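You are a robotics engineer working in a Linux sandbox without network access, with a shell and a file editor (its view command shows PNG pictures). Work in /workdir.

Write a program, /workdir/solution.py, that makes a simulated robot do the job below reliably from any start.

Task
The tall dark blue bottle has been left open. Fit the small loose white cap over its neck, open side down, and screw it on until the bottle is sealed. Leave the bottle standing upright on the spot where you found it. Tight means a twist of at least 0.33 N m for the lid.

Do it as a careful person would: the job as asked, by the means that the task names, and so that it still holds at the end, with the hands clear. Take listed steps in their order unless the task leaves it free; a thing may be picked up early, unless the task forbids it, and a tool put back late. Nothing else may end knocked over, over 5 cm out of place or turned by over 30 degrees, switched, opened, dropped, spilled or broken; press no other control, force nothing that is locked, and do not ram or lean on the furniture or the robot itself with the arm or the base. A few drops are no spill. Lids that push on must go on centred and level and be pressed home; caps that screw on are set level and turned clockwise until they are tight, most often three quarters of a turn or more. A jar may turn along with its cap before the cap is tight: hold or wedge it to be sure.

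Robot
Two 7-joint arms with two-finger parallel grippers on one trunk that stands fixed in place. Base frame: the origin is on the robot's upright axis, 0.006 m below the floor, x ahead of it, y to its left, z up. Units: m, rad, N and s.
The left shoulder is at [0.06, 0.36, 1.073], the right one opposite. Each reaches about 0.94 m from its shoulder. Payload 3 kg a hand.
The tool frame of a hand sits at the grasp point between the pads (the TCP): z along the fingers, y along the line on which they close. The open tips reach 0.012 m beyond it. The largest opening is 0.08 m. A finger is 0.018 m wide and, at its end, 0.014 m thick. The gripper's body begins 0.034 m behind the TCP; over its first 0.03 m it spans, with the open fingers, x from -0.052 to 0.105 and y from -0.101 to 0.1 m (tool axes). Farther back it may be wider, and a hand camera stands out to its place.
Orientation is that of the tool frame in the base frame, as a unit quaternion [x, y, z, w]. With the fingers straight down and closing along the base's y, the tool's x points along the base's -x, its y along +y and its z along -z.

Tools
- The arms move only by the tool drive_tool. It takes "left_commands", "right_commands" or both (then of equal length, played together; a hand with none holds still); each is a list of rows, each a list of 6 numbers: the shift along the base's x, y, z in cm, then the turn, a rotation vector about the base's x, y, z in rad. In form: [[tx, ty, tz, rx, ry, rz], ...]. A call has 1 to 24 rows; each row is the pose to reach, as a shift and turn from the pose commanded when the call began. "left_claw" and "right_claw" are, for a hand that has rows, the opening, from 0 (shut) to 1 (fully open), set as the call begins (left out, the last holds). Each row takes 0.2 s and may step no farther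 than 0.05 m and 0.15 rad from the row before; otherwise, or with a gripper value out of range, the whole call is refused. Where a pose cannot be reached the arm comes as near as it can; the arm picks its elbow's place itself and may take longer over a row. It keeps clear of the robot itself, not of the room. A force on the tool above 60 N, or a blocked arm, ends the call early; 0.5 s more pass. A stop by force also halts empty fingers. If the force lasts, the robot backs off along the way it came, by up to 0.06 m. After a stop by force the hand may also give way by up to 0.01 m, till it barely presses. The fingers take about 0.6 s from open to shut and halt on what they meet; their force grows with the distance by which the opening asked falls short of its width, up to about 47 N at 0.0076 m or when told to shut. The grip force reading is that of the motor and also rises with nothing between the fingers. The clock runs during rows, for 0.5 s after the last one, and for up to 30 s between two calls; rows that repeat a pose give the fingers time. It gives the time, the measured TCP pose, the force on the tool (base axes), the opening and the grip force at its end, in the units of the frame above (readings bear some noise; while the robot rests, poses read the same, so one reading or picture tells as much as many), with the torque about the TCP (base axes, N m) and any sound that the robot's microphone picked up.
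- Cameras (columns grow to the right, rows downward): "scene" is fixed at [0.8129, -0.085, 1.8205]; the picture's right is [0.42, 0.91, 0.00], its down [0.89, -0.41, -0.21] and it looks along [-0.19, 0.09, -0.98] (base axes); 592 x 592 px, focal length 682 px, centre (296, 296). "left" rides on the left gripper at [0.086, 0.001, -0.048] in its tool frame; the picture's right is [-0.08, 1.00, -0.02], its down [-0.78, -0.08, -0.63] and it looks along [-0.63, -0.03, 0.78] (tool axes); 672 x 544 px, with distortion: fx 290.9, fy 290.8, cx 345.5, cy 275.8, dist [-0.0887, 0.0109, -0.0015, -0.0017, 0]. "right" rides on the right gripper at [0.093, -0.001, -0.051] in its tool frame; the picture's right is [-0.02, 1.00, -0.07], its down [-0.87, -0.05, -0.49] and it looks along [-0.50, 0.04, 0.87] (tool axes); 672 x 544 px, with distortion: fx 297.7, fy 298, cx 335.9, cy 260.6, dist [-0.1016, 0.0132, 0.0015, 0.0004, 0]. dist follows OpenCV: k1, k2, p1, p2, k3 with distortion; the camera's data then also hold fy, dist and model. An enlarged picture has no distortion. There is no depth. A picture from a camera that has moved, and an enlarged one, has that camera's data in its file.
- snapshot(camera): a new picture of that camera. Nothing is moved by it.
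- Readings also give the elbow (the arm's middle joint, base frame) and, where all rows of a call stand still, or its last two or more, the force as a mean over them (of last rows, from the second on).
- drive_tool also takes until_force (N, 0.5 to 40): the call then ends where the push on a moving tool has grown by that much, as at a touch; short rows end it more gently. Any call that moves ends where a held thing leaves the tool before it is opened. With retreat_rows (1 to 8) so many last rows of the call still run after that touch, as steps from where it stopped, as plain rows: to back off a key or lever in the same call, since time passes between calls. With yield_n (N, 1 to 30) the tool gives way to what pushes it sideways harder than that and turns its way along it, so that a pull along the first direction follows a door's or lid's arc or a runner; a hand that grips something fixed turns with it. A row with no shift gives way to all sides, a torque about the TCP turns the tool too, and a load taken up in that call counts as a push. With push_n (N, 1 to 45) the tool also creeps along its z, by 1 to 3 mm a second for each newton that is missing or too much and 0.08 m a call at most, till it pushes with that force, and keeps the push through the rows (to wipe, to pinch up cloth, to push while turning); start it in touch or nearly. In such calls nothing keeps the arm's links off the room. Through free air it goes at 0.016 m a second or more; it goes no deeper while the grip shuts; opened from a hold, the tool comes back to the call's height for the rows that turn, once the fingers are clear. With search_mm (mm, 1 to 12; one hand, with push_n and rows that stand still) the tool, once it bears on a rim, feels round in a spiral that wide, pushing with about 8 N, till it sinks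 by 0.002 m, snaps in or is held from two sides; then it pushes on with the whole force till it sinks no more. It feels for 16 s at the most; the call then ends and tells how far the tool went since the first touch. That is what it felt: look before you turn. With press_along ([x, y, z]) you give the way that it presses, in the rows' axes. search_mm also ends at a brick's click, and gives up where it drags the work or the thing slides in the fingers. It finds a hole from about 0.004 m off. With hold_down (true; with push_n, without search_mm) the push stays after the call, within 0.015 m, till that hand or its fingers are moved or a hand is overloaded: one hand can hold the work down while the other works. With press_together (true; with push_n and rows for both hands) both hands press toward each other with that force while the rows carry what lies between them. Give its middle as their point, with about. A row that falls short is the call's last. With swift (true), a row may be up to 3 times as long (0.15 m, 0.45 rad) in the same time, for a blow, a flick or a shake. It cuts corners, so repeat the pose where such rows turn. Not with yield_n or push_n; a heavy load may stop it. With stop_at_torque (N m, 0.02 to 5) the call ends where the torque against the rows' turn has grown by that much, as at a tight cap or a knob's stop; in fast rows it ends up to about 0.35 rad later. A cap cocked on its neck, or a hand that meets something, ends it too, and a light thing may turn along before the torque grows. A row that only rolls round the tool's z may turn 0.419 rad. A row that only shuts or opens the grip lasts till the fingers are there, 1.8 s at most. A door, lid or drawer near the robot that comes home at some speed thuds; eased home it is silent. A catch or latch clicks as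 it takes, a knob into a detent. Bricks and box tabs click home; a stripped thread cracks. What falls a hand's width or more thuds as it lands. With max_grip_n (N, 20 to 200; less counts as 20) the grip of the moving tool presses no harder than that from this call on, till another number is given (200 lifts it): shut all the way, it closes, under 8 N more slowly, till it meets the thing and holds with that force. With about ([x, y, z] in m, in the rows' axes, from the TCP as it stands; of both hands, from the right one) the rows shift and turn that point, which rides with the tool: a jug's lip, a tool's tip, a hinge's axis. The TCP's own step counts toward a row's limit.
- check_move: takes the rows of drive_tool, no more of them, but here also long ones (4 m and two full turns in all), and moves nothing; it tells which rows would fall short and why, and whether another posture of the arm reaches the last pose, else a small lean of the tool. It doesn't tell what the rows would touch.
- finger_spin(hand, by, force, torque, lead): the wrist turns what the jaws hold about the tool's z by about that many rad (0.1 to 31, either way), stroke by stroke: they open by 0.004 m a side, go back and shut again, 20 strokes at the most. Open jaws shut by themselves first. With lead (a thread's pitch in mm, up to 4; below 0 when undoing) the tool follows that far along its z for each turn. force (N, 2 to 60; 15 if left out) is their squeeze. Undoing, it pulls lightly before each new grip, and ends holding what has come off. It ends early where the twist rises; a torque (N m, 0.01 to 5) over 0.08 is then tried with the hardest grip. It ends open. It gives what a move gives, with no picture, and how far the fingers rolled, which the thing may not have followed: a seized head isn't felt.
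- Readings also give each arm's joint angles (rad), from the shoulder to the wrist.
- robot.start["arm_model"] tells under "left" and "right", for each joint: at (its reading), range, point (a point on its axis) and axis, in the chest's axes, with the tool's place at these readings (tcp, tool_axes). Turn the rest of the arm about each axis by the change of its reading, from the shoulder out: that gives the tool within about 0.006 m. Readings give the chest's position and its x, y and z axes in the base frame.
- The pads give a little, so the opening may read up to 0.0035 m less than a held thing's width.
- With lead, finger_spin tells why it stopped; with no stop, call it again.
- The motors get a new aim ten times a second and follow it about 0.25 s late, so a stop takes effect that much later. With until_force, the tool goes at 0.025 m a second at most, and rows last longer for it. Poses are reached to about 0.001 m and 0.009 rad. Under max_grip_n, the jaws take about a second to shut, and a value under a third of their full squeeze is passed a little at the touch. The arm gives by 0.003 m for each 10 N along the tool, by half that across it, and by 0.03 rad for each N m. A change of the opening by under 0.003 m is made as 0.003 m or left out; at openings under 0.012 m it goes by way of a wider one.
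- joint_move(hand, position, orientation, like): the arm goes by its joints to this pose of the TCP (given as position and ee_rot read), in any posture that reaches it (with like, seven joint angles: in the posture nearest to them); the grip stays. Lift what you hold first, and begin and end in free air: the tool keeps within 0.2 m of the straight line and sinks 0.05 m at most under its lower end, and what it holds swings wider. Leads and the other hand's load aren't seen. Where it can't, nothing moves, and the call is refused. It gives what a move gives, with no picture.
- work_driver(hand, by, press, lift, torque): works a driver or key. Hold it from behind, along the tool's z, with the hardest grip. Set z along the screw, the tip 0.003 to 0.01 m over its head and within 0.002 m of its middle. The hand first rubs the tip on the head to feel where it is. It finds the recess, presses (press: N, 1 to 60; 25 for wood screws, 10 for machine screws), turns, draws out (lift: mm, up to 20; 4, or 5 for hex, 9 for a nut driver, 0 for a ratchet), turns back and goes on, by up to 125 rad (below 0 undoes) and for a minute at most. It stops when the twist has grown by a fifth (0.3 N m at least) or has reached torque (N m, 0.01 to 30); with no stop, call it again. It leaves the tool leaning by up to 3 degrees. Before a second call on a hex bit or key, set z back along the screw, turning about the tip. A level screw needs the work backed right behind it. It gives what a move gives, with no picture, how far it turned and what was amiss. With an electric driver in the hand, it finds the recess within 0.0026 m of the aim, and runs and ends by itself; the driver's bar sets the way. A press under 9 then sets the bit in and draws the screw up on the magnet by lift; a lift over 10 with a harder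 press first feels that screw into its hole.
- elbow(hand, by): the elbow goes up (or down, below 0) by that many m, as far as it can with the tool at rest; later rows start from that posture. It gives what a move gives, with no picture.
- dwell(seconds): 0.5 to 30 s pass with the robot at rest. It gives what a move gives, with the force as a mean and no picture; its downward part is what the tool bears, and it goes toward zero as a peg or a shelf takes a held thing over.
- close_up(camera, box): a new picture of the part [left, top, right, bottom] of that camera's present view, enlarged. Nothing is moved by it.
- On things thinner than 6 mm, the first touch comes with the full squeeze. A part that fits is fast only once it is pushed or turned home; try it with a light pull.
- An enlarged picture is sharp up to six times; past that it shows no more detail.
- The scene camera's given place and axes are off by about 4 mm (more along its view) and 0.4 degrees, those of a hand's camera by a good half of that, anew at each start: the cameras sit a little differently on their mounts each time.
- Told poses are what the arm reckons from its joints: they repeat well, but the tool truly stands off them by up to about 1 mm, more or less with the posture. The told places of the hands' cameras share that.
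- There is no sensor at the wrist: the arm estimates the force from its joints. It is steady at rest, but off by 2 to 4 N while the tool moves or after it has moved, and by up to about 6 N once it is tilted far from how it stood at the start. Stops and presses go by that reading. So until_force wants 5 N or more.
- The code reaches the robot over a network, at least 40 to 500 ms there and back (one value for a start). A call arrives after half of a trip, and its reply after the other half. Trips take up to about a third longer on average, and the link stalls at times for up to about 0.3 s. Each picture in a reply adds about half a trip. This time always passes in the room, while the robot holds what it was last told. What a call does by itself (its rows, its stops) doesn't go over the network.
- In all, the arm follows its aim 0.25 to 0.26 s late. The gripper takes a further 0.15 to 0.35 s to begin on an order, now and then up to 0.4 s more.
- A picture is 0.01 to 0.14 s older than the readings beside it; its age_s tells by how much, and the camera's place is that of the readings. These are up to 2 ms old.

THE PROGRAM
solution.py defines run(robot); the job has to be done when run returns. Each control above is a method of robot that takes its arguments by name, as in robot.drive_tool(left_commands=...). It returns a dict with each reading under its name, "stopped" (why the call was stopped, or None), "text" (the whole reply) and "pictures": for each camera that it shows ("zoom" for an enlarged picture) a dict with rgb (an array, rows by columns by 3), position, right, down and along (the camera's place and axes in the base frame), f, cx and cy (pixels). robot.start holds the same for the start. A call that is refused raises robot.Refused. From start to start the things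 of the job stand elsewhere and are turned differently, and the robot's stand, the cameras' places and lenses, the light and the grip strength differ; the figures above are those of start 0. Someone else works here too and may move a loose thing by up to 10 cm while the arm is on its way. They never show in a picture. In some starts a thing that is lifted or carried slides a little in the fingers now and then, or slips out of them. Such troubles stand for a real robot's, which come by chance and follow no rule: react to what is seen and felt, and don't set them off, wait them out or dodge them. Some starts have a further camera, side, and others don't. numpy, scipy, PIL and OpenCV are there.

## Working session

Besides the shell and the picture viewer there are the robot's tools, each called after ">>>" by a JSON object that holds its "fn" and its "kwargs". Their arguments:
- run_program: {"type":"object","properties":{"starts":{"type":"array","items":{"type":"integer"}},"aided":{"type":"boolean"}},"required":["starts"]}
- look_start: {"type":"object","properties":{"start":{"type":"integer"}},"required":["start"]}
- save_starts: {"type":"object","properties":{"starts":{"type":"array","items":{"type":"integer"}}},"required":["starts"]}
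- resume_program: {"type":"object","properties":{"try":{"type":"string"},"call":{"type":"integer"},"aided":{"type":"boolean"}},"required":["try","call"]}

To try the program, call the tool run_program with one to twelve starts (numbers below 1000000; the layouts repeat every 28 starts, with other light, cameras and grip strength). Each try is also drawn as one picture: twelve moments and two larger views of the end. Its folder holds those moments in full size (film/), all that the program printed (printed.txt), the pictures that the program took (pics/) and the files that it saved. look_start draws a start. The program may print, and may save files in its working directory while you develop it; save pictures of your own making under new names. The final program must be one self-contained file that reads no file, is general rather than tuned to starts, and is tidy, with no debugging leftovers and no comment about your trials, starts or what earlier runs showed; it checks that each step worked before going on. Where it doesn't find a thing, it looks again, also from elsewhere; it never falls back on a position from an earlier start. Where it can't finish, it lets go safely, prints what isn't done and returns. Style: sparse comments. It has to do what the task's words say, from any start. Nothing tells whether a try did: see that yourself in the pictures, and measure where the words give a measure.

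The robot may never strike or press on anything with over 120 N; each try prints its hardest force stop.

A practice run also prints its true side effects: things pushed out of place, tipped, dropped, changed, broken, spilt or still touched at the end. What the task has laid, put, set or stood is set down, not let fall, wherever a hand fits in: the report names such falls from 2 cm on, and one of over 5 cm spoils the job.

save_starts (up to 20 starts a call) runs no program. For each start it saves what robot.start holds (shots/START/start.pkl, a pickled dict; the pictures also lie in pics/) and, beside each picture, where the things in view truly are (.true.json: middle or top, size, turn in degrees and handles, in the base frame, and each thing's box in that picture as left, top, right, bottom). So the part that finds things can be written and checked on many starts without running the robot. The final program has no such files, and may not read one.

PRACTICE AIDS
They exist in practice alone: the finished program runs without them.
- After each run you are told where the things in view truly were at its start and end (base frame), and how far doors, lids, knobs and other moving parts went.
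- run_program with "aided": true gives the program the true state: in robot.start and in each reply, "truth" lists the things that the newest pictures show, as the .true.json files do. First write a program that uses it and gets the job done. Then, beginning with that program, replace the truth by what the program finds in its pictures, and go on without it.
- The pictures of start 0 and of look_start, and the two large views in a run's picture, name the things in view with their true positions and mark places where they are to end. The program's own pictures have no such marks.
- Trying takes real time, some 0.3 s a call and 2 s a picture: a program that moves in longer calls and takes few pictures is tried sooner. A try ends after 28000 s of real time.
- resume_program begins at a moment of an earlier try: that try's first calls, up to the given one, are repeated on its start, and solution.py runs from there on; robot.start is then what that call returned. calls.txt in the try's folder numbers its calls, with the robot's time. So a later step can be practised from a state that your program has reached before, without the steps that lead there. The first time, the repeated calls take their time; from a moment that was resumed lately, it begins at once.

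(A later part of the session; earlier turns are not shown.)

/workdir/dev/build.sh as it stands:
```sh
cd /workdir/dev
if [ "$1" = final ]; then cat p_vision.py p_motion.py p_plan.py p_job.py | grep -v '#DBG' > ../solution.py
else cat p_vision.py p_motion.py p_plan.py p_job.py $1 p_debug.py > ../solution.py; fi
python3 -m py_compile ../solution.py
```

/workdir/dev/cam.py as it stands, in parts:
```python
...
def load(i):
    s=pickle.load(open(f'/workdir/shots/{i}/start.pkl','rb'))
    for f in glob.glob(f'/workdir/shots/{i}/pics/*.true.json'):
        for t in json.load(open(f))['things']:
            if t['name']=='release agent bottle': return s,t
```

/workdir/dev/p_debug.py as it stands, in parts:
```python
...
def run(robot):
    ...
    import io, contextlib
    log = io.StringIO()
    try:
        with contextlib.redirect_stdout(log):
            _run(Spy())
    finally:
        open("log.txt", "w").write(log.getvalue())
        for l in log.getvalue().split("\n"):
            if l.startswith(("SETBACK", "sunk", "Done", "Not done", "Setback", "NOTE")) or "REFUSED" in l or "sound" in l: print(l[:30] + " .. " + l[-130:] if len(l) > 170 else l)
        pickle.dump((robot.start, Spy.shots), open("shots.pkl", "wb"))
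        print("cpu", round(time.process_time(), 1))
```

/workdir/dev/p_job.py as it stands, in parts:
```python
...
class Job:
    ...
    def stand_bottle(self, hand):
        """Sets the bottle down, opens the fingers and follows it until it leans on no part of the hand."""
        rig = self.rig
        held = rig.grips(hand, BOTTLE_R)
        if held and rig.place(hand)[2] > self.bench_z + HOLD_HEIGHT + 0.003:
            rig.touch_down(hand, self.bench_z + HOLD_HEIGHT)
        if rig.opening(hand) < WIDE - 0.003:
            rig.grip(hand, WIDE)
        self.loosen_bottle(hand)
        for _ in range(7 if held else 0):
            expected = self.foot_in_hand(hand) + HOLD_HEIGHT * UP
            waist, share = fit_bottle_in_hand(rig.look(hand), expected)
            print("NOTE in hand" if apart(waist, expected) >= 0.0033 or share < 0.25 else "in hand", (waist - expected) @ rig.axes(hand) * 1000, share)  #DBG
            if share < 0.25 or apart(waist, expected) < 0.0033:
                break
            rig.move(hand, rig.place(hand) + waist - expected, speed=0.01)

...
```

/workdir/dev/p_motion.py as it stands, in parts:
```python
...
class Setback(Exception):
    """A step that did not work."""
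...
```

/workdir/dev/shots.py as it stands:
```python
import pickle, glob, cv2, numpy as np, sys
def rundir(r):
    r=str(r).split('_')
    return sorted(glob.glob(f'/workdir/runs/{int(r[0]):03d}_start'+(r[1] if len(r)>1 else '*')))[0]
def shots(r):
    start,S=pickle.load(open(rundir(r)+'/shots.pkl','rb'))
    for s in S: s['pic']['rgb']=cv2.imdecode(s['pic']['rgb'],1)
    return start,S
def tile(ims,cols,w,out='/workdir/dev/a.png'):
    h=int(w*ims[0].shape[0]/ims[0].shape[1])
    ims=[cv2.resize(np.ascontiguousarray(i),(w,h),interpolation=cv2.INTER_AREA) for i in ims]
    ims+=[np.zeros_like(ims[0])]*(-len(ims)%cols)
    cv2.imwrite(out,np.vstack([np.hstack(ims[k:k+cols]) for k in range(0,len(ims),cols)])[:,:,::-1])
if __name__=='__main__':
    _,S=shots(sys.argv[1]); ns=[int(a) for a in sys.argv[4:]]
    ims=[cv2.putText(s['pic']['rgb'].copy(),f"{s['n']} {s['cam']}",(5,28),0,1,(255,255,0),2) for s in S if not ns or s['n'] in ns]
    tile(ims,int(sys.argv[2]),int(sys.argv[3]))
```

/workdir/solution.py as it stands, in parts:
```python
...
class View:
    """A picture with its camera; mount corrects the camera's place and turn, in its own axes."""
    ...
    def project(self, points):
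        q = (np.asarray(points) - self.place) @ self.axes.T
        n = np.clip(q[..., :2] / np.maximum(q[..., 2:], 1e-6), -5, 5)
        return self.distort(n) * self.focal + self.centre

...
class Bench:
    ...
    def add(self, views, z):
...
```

>>> {"fn": "resume_program", "kwargs": {"try": "035_start208", "call": 18, "aided": true}}

```text
start 208: the program ran to its end; ended at 79 s after 23 calls; force stops 0; side effects: none; picture: runs/056_start208/film.png
truly, at the start (base frame, m): release agent bottle middle [0.814, -0.017, 0.868], turned -151.0 degrees
truly, at the end (base frame, m): release agent bottle middle [0.847, 0.018, 0.868], turned -152.0 degrees
NOTE clings 0
NOTE clings 1
NOTE clings 2
NOTE in hand [ 0.0146  2.9176 -3.7442] 0.475
NOTE [{'name': 'release agent bottle', 'centre': [0.847, 0.018, 0.868], 'size': [0.07, 0.07, 0.248], 'yaw': -152.0, 'tilt': 0, 'foot_top_z': [0.744, 0.992]}]
cpu 0.8
```

>>> {"fn": "resume_program", "kwargs": {"try": "035_start208", "call": 22, "aided": true}}

```text
start 208: the program ran to its end; ended at 77 s after 20 calls; force stops 0; side effects: none; picture: runs/057_start208/film.png
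truly, at the start (base frame, m): release agent bottle middle [0.814, -0.017, 0.868], turned -151.0 degrees
truly, at the end (base frame, m): release agent bottle middle [0.848, 0.022, 0.868], turned -152.0 degrees
NOTE clings 0
NOTE in hand [ 0.0007 -0.6999 -4.2487] 0.45
NOTE [{'name': 'release agent bottle', 'centre': [0.848, 0.022, 0.868], 'size': [0.07, 0.07, 0.248], 'yaw': -152.0, 'tilt': 0, 'foot_top_z': [0.744, 0.992]}]
cpu 0.9
```

>>> {"fn": "resume_program", "kwargs": {"try": "035_start208", "call": 32, "aided": true}}

```text
start 208: the program ran to its end; ended at 90 s after 20 calls; force stops 0; side effects: none; picture: runs/058_start208/film.png
truly, at the start (base frame, m): release agent bottle middle [0.814, -0.017, 0.868], turned -151.0 degrees
truly, at the end (base frame, m): release agent bottle middle [0.842, 0.058, 0.868], turned -151.0 degrees
NOTE clings 0
NOTE in hand [ 0.0171 -1.2865 -4.5159] 0.5
NOTE [{'name': 'release agent bottle', 'centre': [0.842, 0.058, 0.868], 'size': [0.07, 0.07, 0.248], 'yaw': -151.0, 'tilt': 0, 'foot_top_z': [0.744, 0.992]}]
cpu 0.9
```

```bash
cd /workdir/dev; sed -i 's/print("NOTE in hand" if apart(waist, expected) >= 0.0033 or share < 0.25 else "in hand"/print("NOTE in hand" if apart(waist, expected) >= 0.007 or share < 0.25 else "in hand"/' p_job.py; sed -i 's/("SETBACK", "sunk", /("SETBACK", /' p_debug.py; sh build.sh
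```

```text
(no output)
```

>>> {"fn": "run_program", "kwargs": {"starts": [208,212,213,214,215,216,217,218,219,220,221,222]}}

```text
start 208: the program ran to its end; ended at 660 s after 344 calls; force stops 0; side effects: none; picture: runs/059_start208/film.png
truly, at the start (base frame, m): release agent bottle middle [0.814, -0.017, 0.868], turned -151.0 degrees
truly, at the end (base frame, m): release agent bottle middle [0.815, -0.017, 0.868], turned -149.0 degrees
Setback: the right hand did not get there: stopped in row 16 (right hand): the held thing left the tool; the commanded pose is now the measured one
Setback: the right hand did not get there: stopped in row 13 (right hand): the held thing left the tool; the commanded pose is now the measured one
Setback: the cap lies the other way up
NOTE stroke 200 [0.17 0.36 0.59 0.88] idle -0.21
NOTE depth 12.3 lean 0.2
Done: the cap is tight and the bottle stands where it was found.
cpu 23.8

start 212: the program ran to its end; ended at 233 s after 130 calls; force stops 0; side effects: none; picture: runs/059_start212/film.png
truly, at the start (base frame, m): release agent bottle middle [0.778, 0.161, 0.864], turned -177.0 degrees
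truly, at the end (base frame, m): release agent bottle middle [0.776, 0.164, 0.864], turned -172.0 degrees
NOTE stroke 200 [0.13 0.28 0.58 0.87] idle -0.01
NOTE depth 12.1 lean 0.6
Done: the cap is tight and the bottle stands where it was found.
cpu 9.2

start 213: the program ran to its end; ended at 236 s after 140 calls; force stops 0; side effects: none; picture: runs/059_start213/film.png
truly, at the start (base frame, m): release agent bottle middle [0.834, -0.037, 0.864], turned 149.0 degrees
truly, at the end (base frame, m): release agent bottle middle [0.834, -0.037, 0.864], turned 149.0 degrees
NOTE stroke 200 [0.16 0.33 0.64 0.76] idle -0.07
NOTE depth 12.3 lean 0.2
Done: the cap is tight and the bottle stands where it was found.
cpu 9.8

start 214: the program ran to its end; ended at 259 s after 149 calls; force stops 0; side effects: none; picture: runs/059_start214/film.png
truly, at the start (base frame, m): release agent bottle middle [0.851, 0.012, 0.865], turned -20.0 degrees
truly, at the end (base frame, m): release agent bottle middle [0.852, 0.012, 0.865], turned -33.0 degrees
NOTE carry stopped in row 8 (r .. the force on the tool changed by as much as was asked; the commanded pose now lies on the row's line, as far along as the tool got
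NOTE stroke 200 [0.2  0.43 0.66 0.91] idle 0.1
NOTE depth 12.6 lean 0.2
Done: the cap is tight and the bottle stands where it was found.
cpu 9.2

start 215: the program ran to its end; ended at 226 s after 107 calls; force stops 0; side effects: none; picture: runs/059_start215/film.png
truly, at the start (base frame, m): release agent bottle middle [0.902, 0.116, 0.872], turned -69.0 degrees
truly, at the end (base frame, m): release agent bottle middle [0.901, 0.116, 0.872], turned -75.0 degrees
NOTE stroke 200 [0.14 0.34 0.57 0.68] idle 0.1
NOTE depth 12.1 lean 0.4
Done: the cap is tight and the bottle stands where it was found.
cpu 7.2

start 216: the program ran to its end; ended at 260 s after 136 calls; force stops 0; side effects: none; picture: runs/059_start216/film.png
truly, at the start (base frame, m): release agent bottle middle [0.862, -0.093, 0.868], turned -118.0 degrees
truly, at the end (base frame, m): release agent bottle middle [0.862, -0.093, 0.868], turned -119.0 degrees
NOTE stroke 200 [0.22 0.48 0.63 0.68 0.92] idle -0.23
NOTE depth 12.1 lean 0.4
Done: the cap is tight and the bottle stands where it was found.
cpu 9.7

start 217: the program ran to its end; ended at 234 s after 128 calls; force stops 0; side effects: none; picture: runs/059_start217/film.png
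truly, at the start (base frame, m): release agent bottle middle [0.893, 0.053, 0.873], turned -176.0 degrees
truly, at the end (base frame, m): release agent bottle middle [0.893, 0.054, 0.873], turned -176.0 degrees
NOTE stroke 200 [0.13 0.41 0.57 0.71] idle -0.12
NOTE depth 12.2 lean 0.7
Done: the cap is tight and the bottle stands where it was found.
cpu 8.6

start 218: the program ran to its end; ended at 609 s after 291 calls; force stops 0; side effects: none; picture: runs/059_start218/film.png
truly, at the start (base frame, m): release agent bottle middle [0.676, -0.621, 0.865], turned 78.0 degrees
truly, at the end (base frame, m): release agent bottle middle [0.676, -0.621, 0.865], turned 72.0 degrees
Setback: the right hand did not get there: stopped in row 4 (right hand): the held thing left the tool; the commanded pose is now the measured one
Setback: the cap lies the other way up
NOTE stroke 200 [0.18 0.4  0.66 0.84] idle -0.09
NOTE depth 12.1 lean 0.3
Done: the cap is tight and the bottle stands where it was found.
cpu 15.4

start 219: the program ran to its end; ended at 403 s after 199 calls; force stops 0; side effects: none; picture: runs/059_start219/film.png
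truly, at the start (base frame, m): release agent bottle middle [0.655, 0.655, 0.869], turned 98.0 degrees
truly, at the end (base frame, m): release agent bottle middle [0.655, 0.655, 0.869], turned 96.0 degrees
NOTE carry stopped in row 3 (l .. the force on the tool changed by as much as was asked; the commanded pose now lies on the row's line, as far along as the tool got
Setback: the left hand did not get there: stopped in row 3 (left hand): the held thing left the tool; the commanded pose is now the measured one
NOTE stroke 200 [0.18 0.28 0.46 0.55 0.63 0.86] idle 0.07
NOTE depth 12.1 lean 0.3
Done: the cap is tight and the bottle stands where it was found.
cpu 9.8

start 220: the program ran to its end; ended at 251 s after 132 calls; force stops 0; side effects: none; picture: runs/059_start220/film.png
truly, at the start (base frame, m): release agent bottle middle [0.806, -0.007, 0.864], turned 113.0 degrees
truly, at the end (base frame, m): release agent bottle middle [0.809, -0.004, 0.864], turned 114.0 degrees
NOTE stroke 200 [0.18 0.36 0.56 0.81] idle -0.15
NOTE depth 12.1 lean 0.6
Done: the cap is tight and the bottle stands where it was found.
cpu 8.9

start 221: the program ran to its end; ended at 196 s after 106 calls; force stops 0; side effects: none; picture: runs/059_start221/film.png
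truly, at the start (base frame, m): release agent bottle middle [0.737, 0.112, 0.86], turned 115.0 degrees
truly, at the end (base frame, m): release agent bottle middle [0.736, 0.108, 0.86], turned 113.0 degrees
NOTE stroke 200 [0.2  0.34 0.51 0.68 0.88] idle 0.2
NOTE depth 12.5 lean 0.3
Done: the cap is tight and the bottle stands where it was found.
cpu 6.3

start 222: the program ran to its end; ended at 324 s after 179 calls; force stops 0; side effects: none; picture: runs/059_start222/film.png
truly, at the start (base frame, m): release agent bottle middle [0.907, -0.129, 0.875], turned -67.0 degrees
truly, at the end (base frame, m): release agent bottle middle [0.907, -0.128, 0.875], turned -72.0 degrees
NOTE stroke 200 [0.21 0.42 0.62 0.69] idle -0.27
NOTE depth 12.7 lean 0.1
NOTE carry stopped in row 3 (r .. the force on the tool changed by as much as was asked; the commanded pose now lies on the row's line, as far along as the tool got
Done: the cap is tight and the bottle stands where it was found.
cpu 10.3
```

```bash
cd /workdir/dev; sh build.sh final; cd ..; cp solution.py dev/final_v2.py; awk 'length>120' solution.py; python3 - <<'EOF'
import ast,re
s=open('/workdir/solution.py').read(); t=ast.parse(s)
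names=set()
for n in ast.walk(t):
    if isinstance(n,(ast.FunctionDef,ast.ClassDef)): names.add(n.name)
    if isinstance(n,ast.Name) and isinstance(n.ctx,ast.Store): names.add(n.id)
print("used once:",[n for n in names if len(re.findall(r'\b'+n+r'\b',s))<2])
print([l for l in s.split('\n') if re.search(r'DBG|NOTE|truth|open\(|pickle',l)])
EOF
```

```text
used once: []
[]
```

>>> {"fn": "run_program", "kwargs": {"starts": [223,224,225,226,227,228,229,230,231,232,233,234]}}

```text
start 223: the program ran to its end; ended at 287 s after 160 calls; force stops 0; side effects: none; picture: runs/060_start223/film.png
truly, at the start (base frame, m): release agent bottle middle [0.852, -0.043, 0.871], turned -77.0 degrees
truly, at the end (base frame, m): release agent bottle middle [0.853, -0.043, 0.871], turned -76.0 degrees
Done: the cap is tight and the bottle stands where it was found.

start 224: the program ran to its end; ended at 281 s after 137 calls; force stops 0; side effects: none; picture: runs/060_start224/film.png
truly, at the start (base frame, m): release agent bottle middle [0.83, -0.175, 0.875], turned 24.0 degrees
truly, at the end (base frame, m): release agent bottle middle [0.83, -0.175, 0.875], turned 23.0 degrees
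Done: the cap is tight and the bottle stands where it was found.

start 225: the program ran to its end; ended at 194 s after 103 calls; force stops 0; side effects: none; picture: runs/060_start225/film.png
truly, at the start (base frame, m): release agent bottle middle [0.866, 0.015, 0.877], turned 136.0 degrees
truly, at the end (base frame, m): release agent bottle middle [0.866, 0.015, 0.877], turned 136.0 degrees
Done: the cap is tight and the bottle stands where it was found.

start 226: the program ran to its end; ended at 228 s after 129 calls; force stops 0; side effects: none; picture: runs/060_start226/film.png
truly, at the start (base frame, m): release agent bottle middle [0.799, 0.021, 0.868], turned 27.0 degrees
truly, at the end (base frame, m): release agent bottle middle [0.8, 0.021, 0.868], turned 29.0 degrees
Done: the cap is tight and the bottle stands where it was found.

start 227: the program ran to its end; ended at 302 s after 167 calls; force stops 0; side effects: none; picture: runs/060_start227/film.png
truly, at the start (base frame, m): release agent bottle middle [0.74, -0.197, 0.861], turned -93.0 degrees
truly, at the end (base frame, m): release agent bottle middle [0.739, -0.197, 0.861], turned -97.0 degrees
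Done: the cap is tight and the bottle stands where it was found.

start 228: the program ran to its end; ended at 210 s after 115 calls; force stops 0; side effects: none; picture: runs/060_start228/film.png
truly, at the start (base frame, m): release agent bottle middle [0.801, 0.058, 0.873], turned 47.0 degrees
truly, at the end (base frame, m): release agent bottle middle [0.803, 0.057, 0.873], turned 44.0 degrees
Done: the cap is tight and the bottle stands where it was found.

start 229: the program ran to its end; ended at 331 s after 138 calls; force stops 0; side effects: none; picture: runs/060_start229/film.png
truly, at the start (base frame, m): release agent bottle middle [0.898, -0.053, 0.873], turned -37.0 degrees
truly, at the end (base frame, m): release agent bottle middle [0.898, -0.053, 0.873], turned -41.0 degrees
Done: the cap is tight and the bottle stands where it was found.

start 230: the program ran to its end; ended at 196 s after 102 calls; force stops 0; side effects: none; picture: runs/060_start230/film.png
truly, at the start (base frame, m): release agent bottle middle [0.848, 0.046, 0.862], turned -25.0 degrees
truly, at the end (base frame, m): release agent bottle middle [0.847, 0.046, 0.862], turned -25.0 degrees
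Done: the cap is tight and the bottle stands where it was found.

start 231: the program ran to its end; ended at 212 s after 108 calls; force stops 0; side effects: none; picture: runs/060_start231/film.png
truly, at the start (base frame, m): release agent bottle middle [0.9, 0.051, 0.867], turned 92.0 degrees
truly, at the end (base frame, m): release agent bottle middle [0.899, 0.051, 0.867], turned 95.0 degrees
Done: the cap is tight and the bottle stands where it was found.

start 232: the program ran to its end; ended at 227 s after 126 calls; force stops 0; side effects: none; picture: runs/060_start232/film.png
truly, at the start (base frame, m): release agent bottle middle [0.823, -0.138, 0.863], turned 86.0 degrees
truly, at the end (base frame, m): release agent bottle middle [0.823, -0.139, 0.863], turned 79.0 degrees
Done: the cap is tight and the bottle stands where it was found.

start 233: the program ran to its end; ended at 229 s after 129 calls; force stops 0; side effects: none; picture: runs/060_start233/film.png
truly, at the start (base frame, m): release agent bottle middle [0.811, -0.083, 0.872], turned 13.0 degrees
truly, at the end (base frame, m): release agent bottle middle [0.811, -0.083, 0.872], turned 13.0 degrees
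Done: the cap is tight and the bottle stands where it was found.

start 234: the program ran to its end; ended at 346 s after 163 calls; force stops 0; side effects: none; picture: runs/060_start234/film.png
truly, at the start (base frame, m): release agent bottle middle [0.826, -0.122, 0.868], turned 32.0 degrees
truly, at the end (base frame, m): release agent bottle middle [0.826, -0.123, 0.868], turned 33.0 degrees
Done: the cap is tight and the bottle stands where it was found.
```

```bash
cd /workdir; cmp solution.py dev/final_v2.py && echo same; python3 - <<'EOF'
import sys,glob,json,cv2,numpy as np
sys.path.insert(0,'dev')
import final_v2 as S
from shots import tile
ends={223:(.853,-.043,.871),224:(.83,-.175,.875),225:(.866,.015,.877),226:(.8,.021,.868),227:(.739,-.197,.861),228:(.803,.057,.873),229:(.898,-.053,.873),230:(.847,.046,.862),231:(.899,.051,.867),232:(.823,-.139,.863),233:(.811,-.083,.872),234:(.826,-.123,.868)}
ims=[]
for k,b in ends.items():
    fs=sorted(glob.glob(f'runs/060_start{k}/pics/*.json')); J={f:json.load(open(f)) for f in fs}
    near=[f for f in fs if 'scene' not in f and abs(J[f]['position'][2]-b[2]-0.175)<0.02 and J[f]['along'][2]<-0.7][-1]
    im=cv2.imread(near[:-4]+'png')[:,:,::-1]
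    ims.append(cv2.putText(cv2.resize(im[270:530,206:466],(250,250)),str(k),(5,24),0,.8,(255,255,0),2))
    f=[f for f in fs if 'scene' in f][-1]; p=dict(J[f],rgb=cv2.imread(f[:-4]+'png')[:,:,::-1])
    c=S.View(p).project(np.array(b)+[0,0,.05])
    ims.append(cv2.resize(cv2.getRectSubPix(np.ascontiguousarray(p['rgb']),(150,150),tuple(map(float,c))),(250,250)))
tile(ims,6,250)
EOF
```

```text
same
```

View /workdir/dev/a.png

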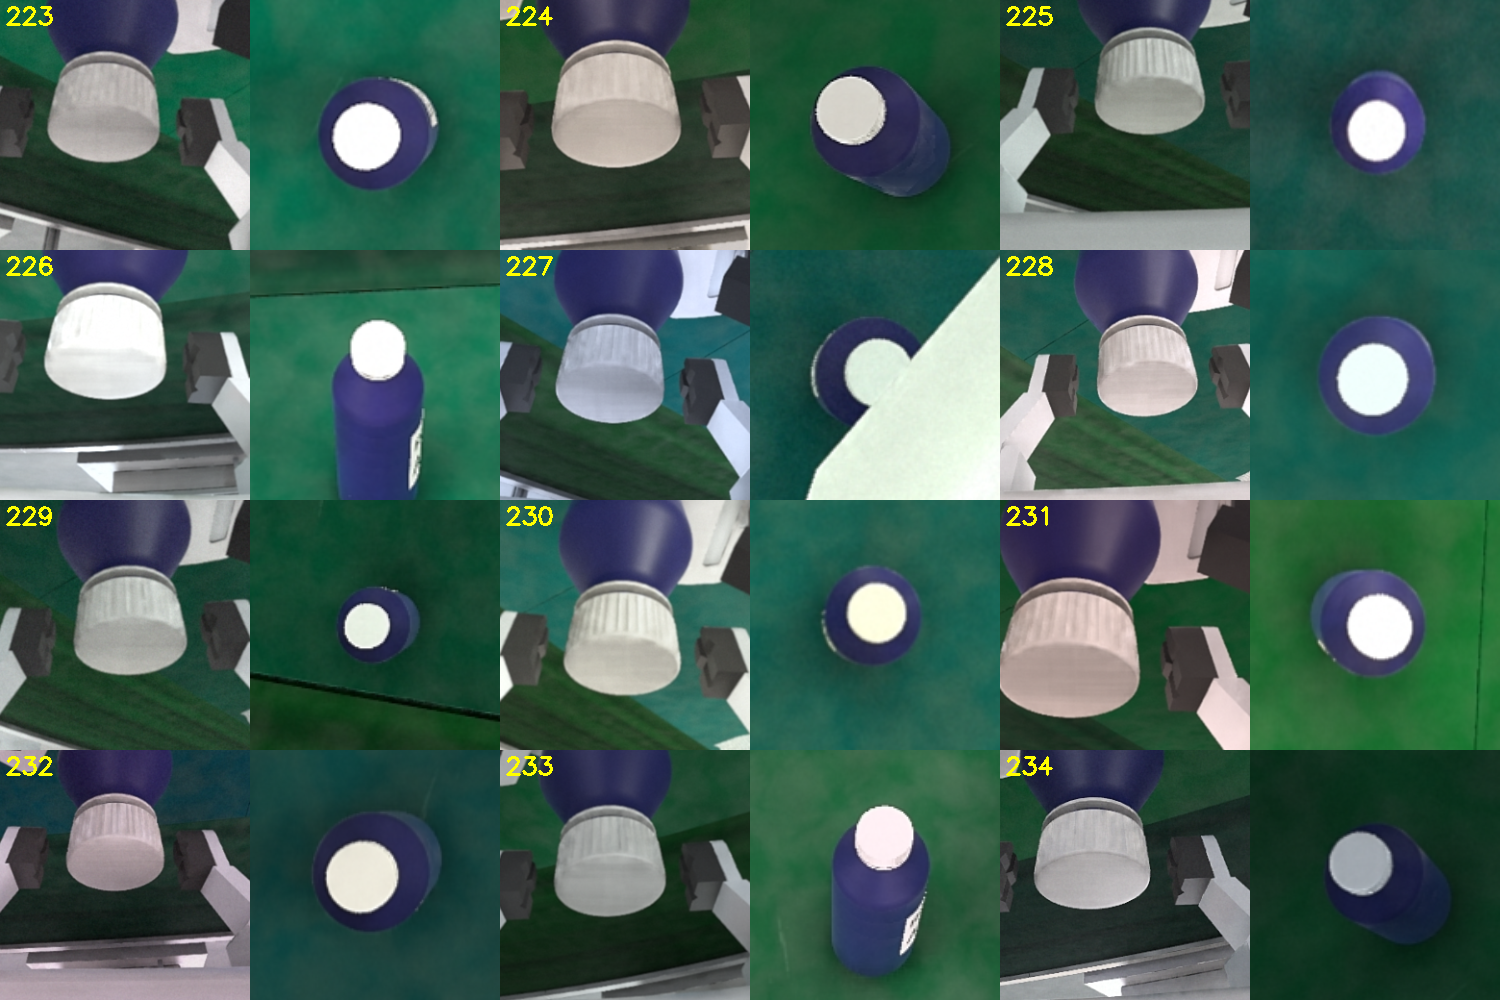

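```bash
cd /workdir; cat > dev/x_lost.py <<'EOF'


def cap_bottle(self, hand):
    globals()["loose_caps"] = lambda views, z: (None, 0.0, ())
    raise Setback("injected: cap no longer seen")
Job.cap_bottle = cap_bottle
EOF
sh dev/build.sh x_lost.py
```

```text
(no output)
```

>>> {"fn": "resume_program", "kwargs": {"try": "060_start225", "call": 2}}

```text
start 225: the program ran to its end; ended at 256 s after 169 calls; force stops 0; side effects: none; picture: runs/061_start225/film.png
truly, at the start (base frame, m): release agent bottle middle [0.866, 0.015, 0.877], turned 136.0 degrees
truly, at the end (base frame, m): release agent bottle middle [0.866, 0.014, 0.877], turned 136.0 degrees
Setback: injected: cap no longer seen
Setback: the upright bottle and its cap were not both seen
Setback: the upright bottle and its cap were not both seen
Setback: the upright bottle and its cap were not both seen
Not done: the bottle is not sealed.
cpu 21.5
```

```bash
cd /workdir; cp dev/final_v2.py solution.py; cmp solution.py runs/060_start234/solution.py && echo "solution.py is the tried file"; tail -16 solution.py
```

```text
solution.py is the tried file
    def let_go(self):
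        return any(self.attempt(self.stand_back) for _ in range(4))


def run(robot):
    job = Job(robot)
    for rounds_left in range(ROUNDS, 0, -1):
        in_place = job.attempt(job.advance, capping=rounds_left > 3 and job.failed_surveys < 3)
        if in_place or not job.let_go() or job.failed_surveys > 4:
            break
    if not job.sealed:
        print("Not done: the bottle is not sealed.")
    if not in_place:
        print("Not done: the bottle was not seen standing on its spot with the hands clear.")
    if job.sealed and in_place:
        print("Done: the cap is tight and the bottle stands where it was found.")
```

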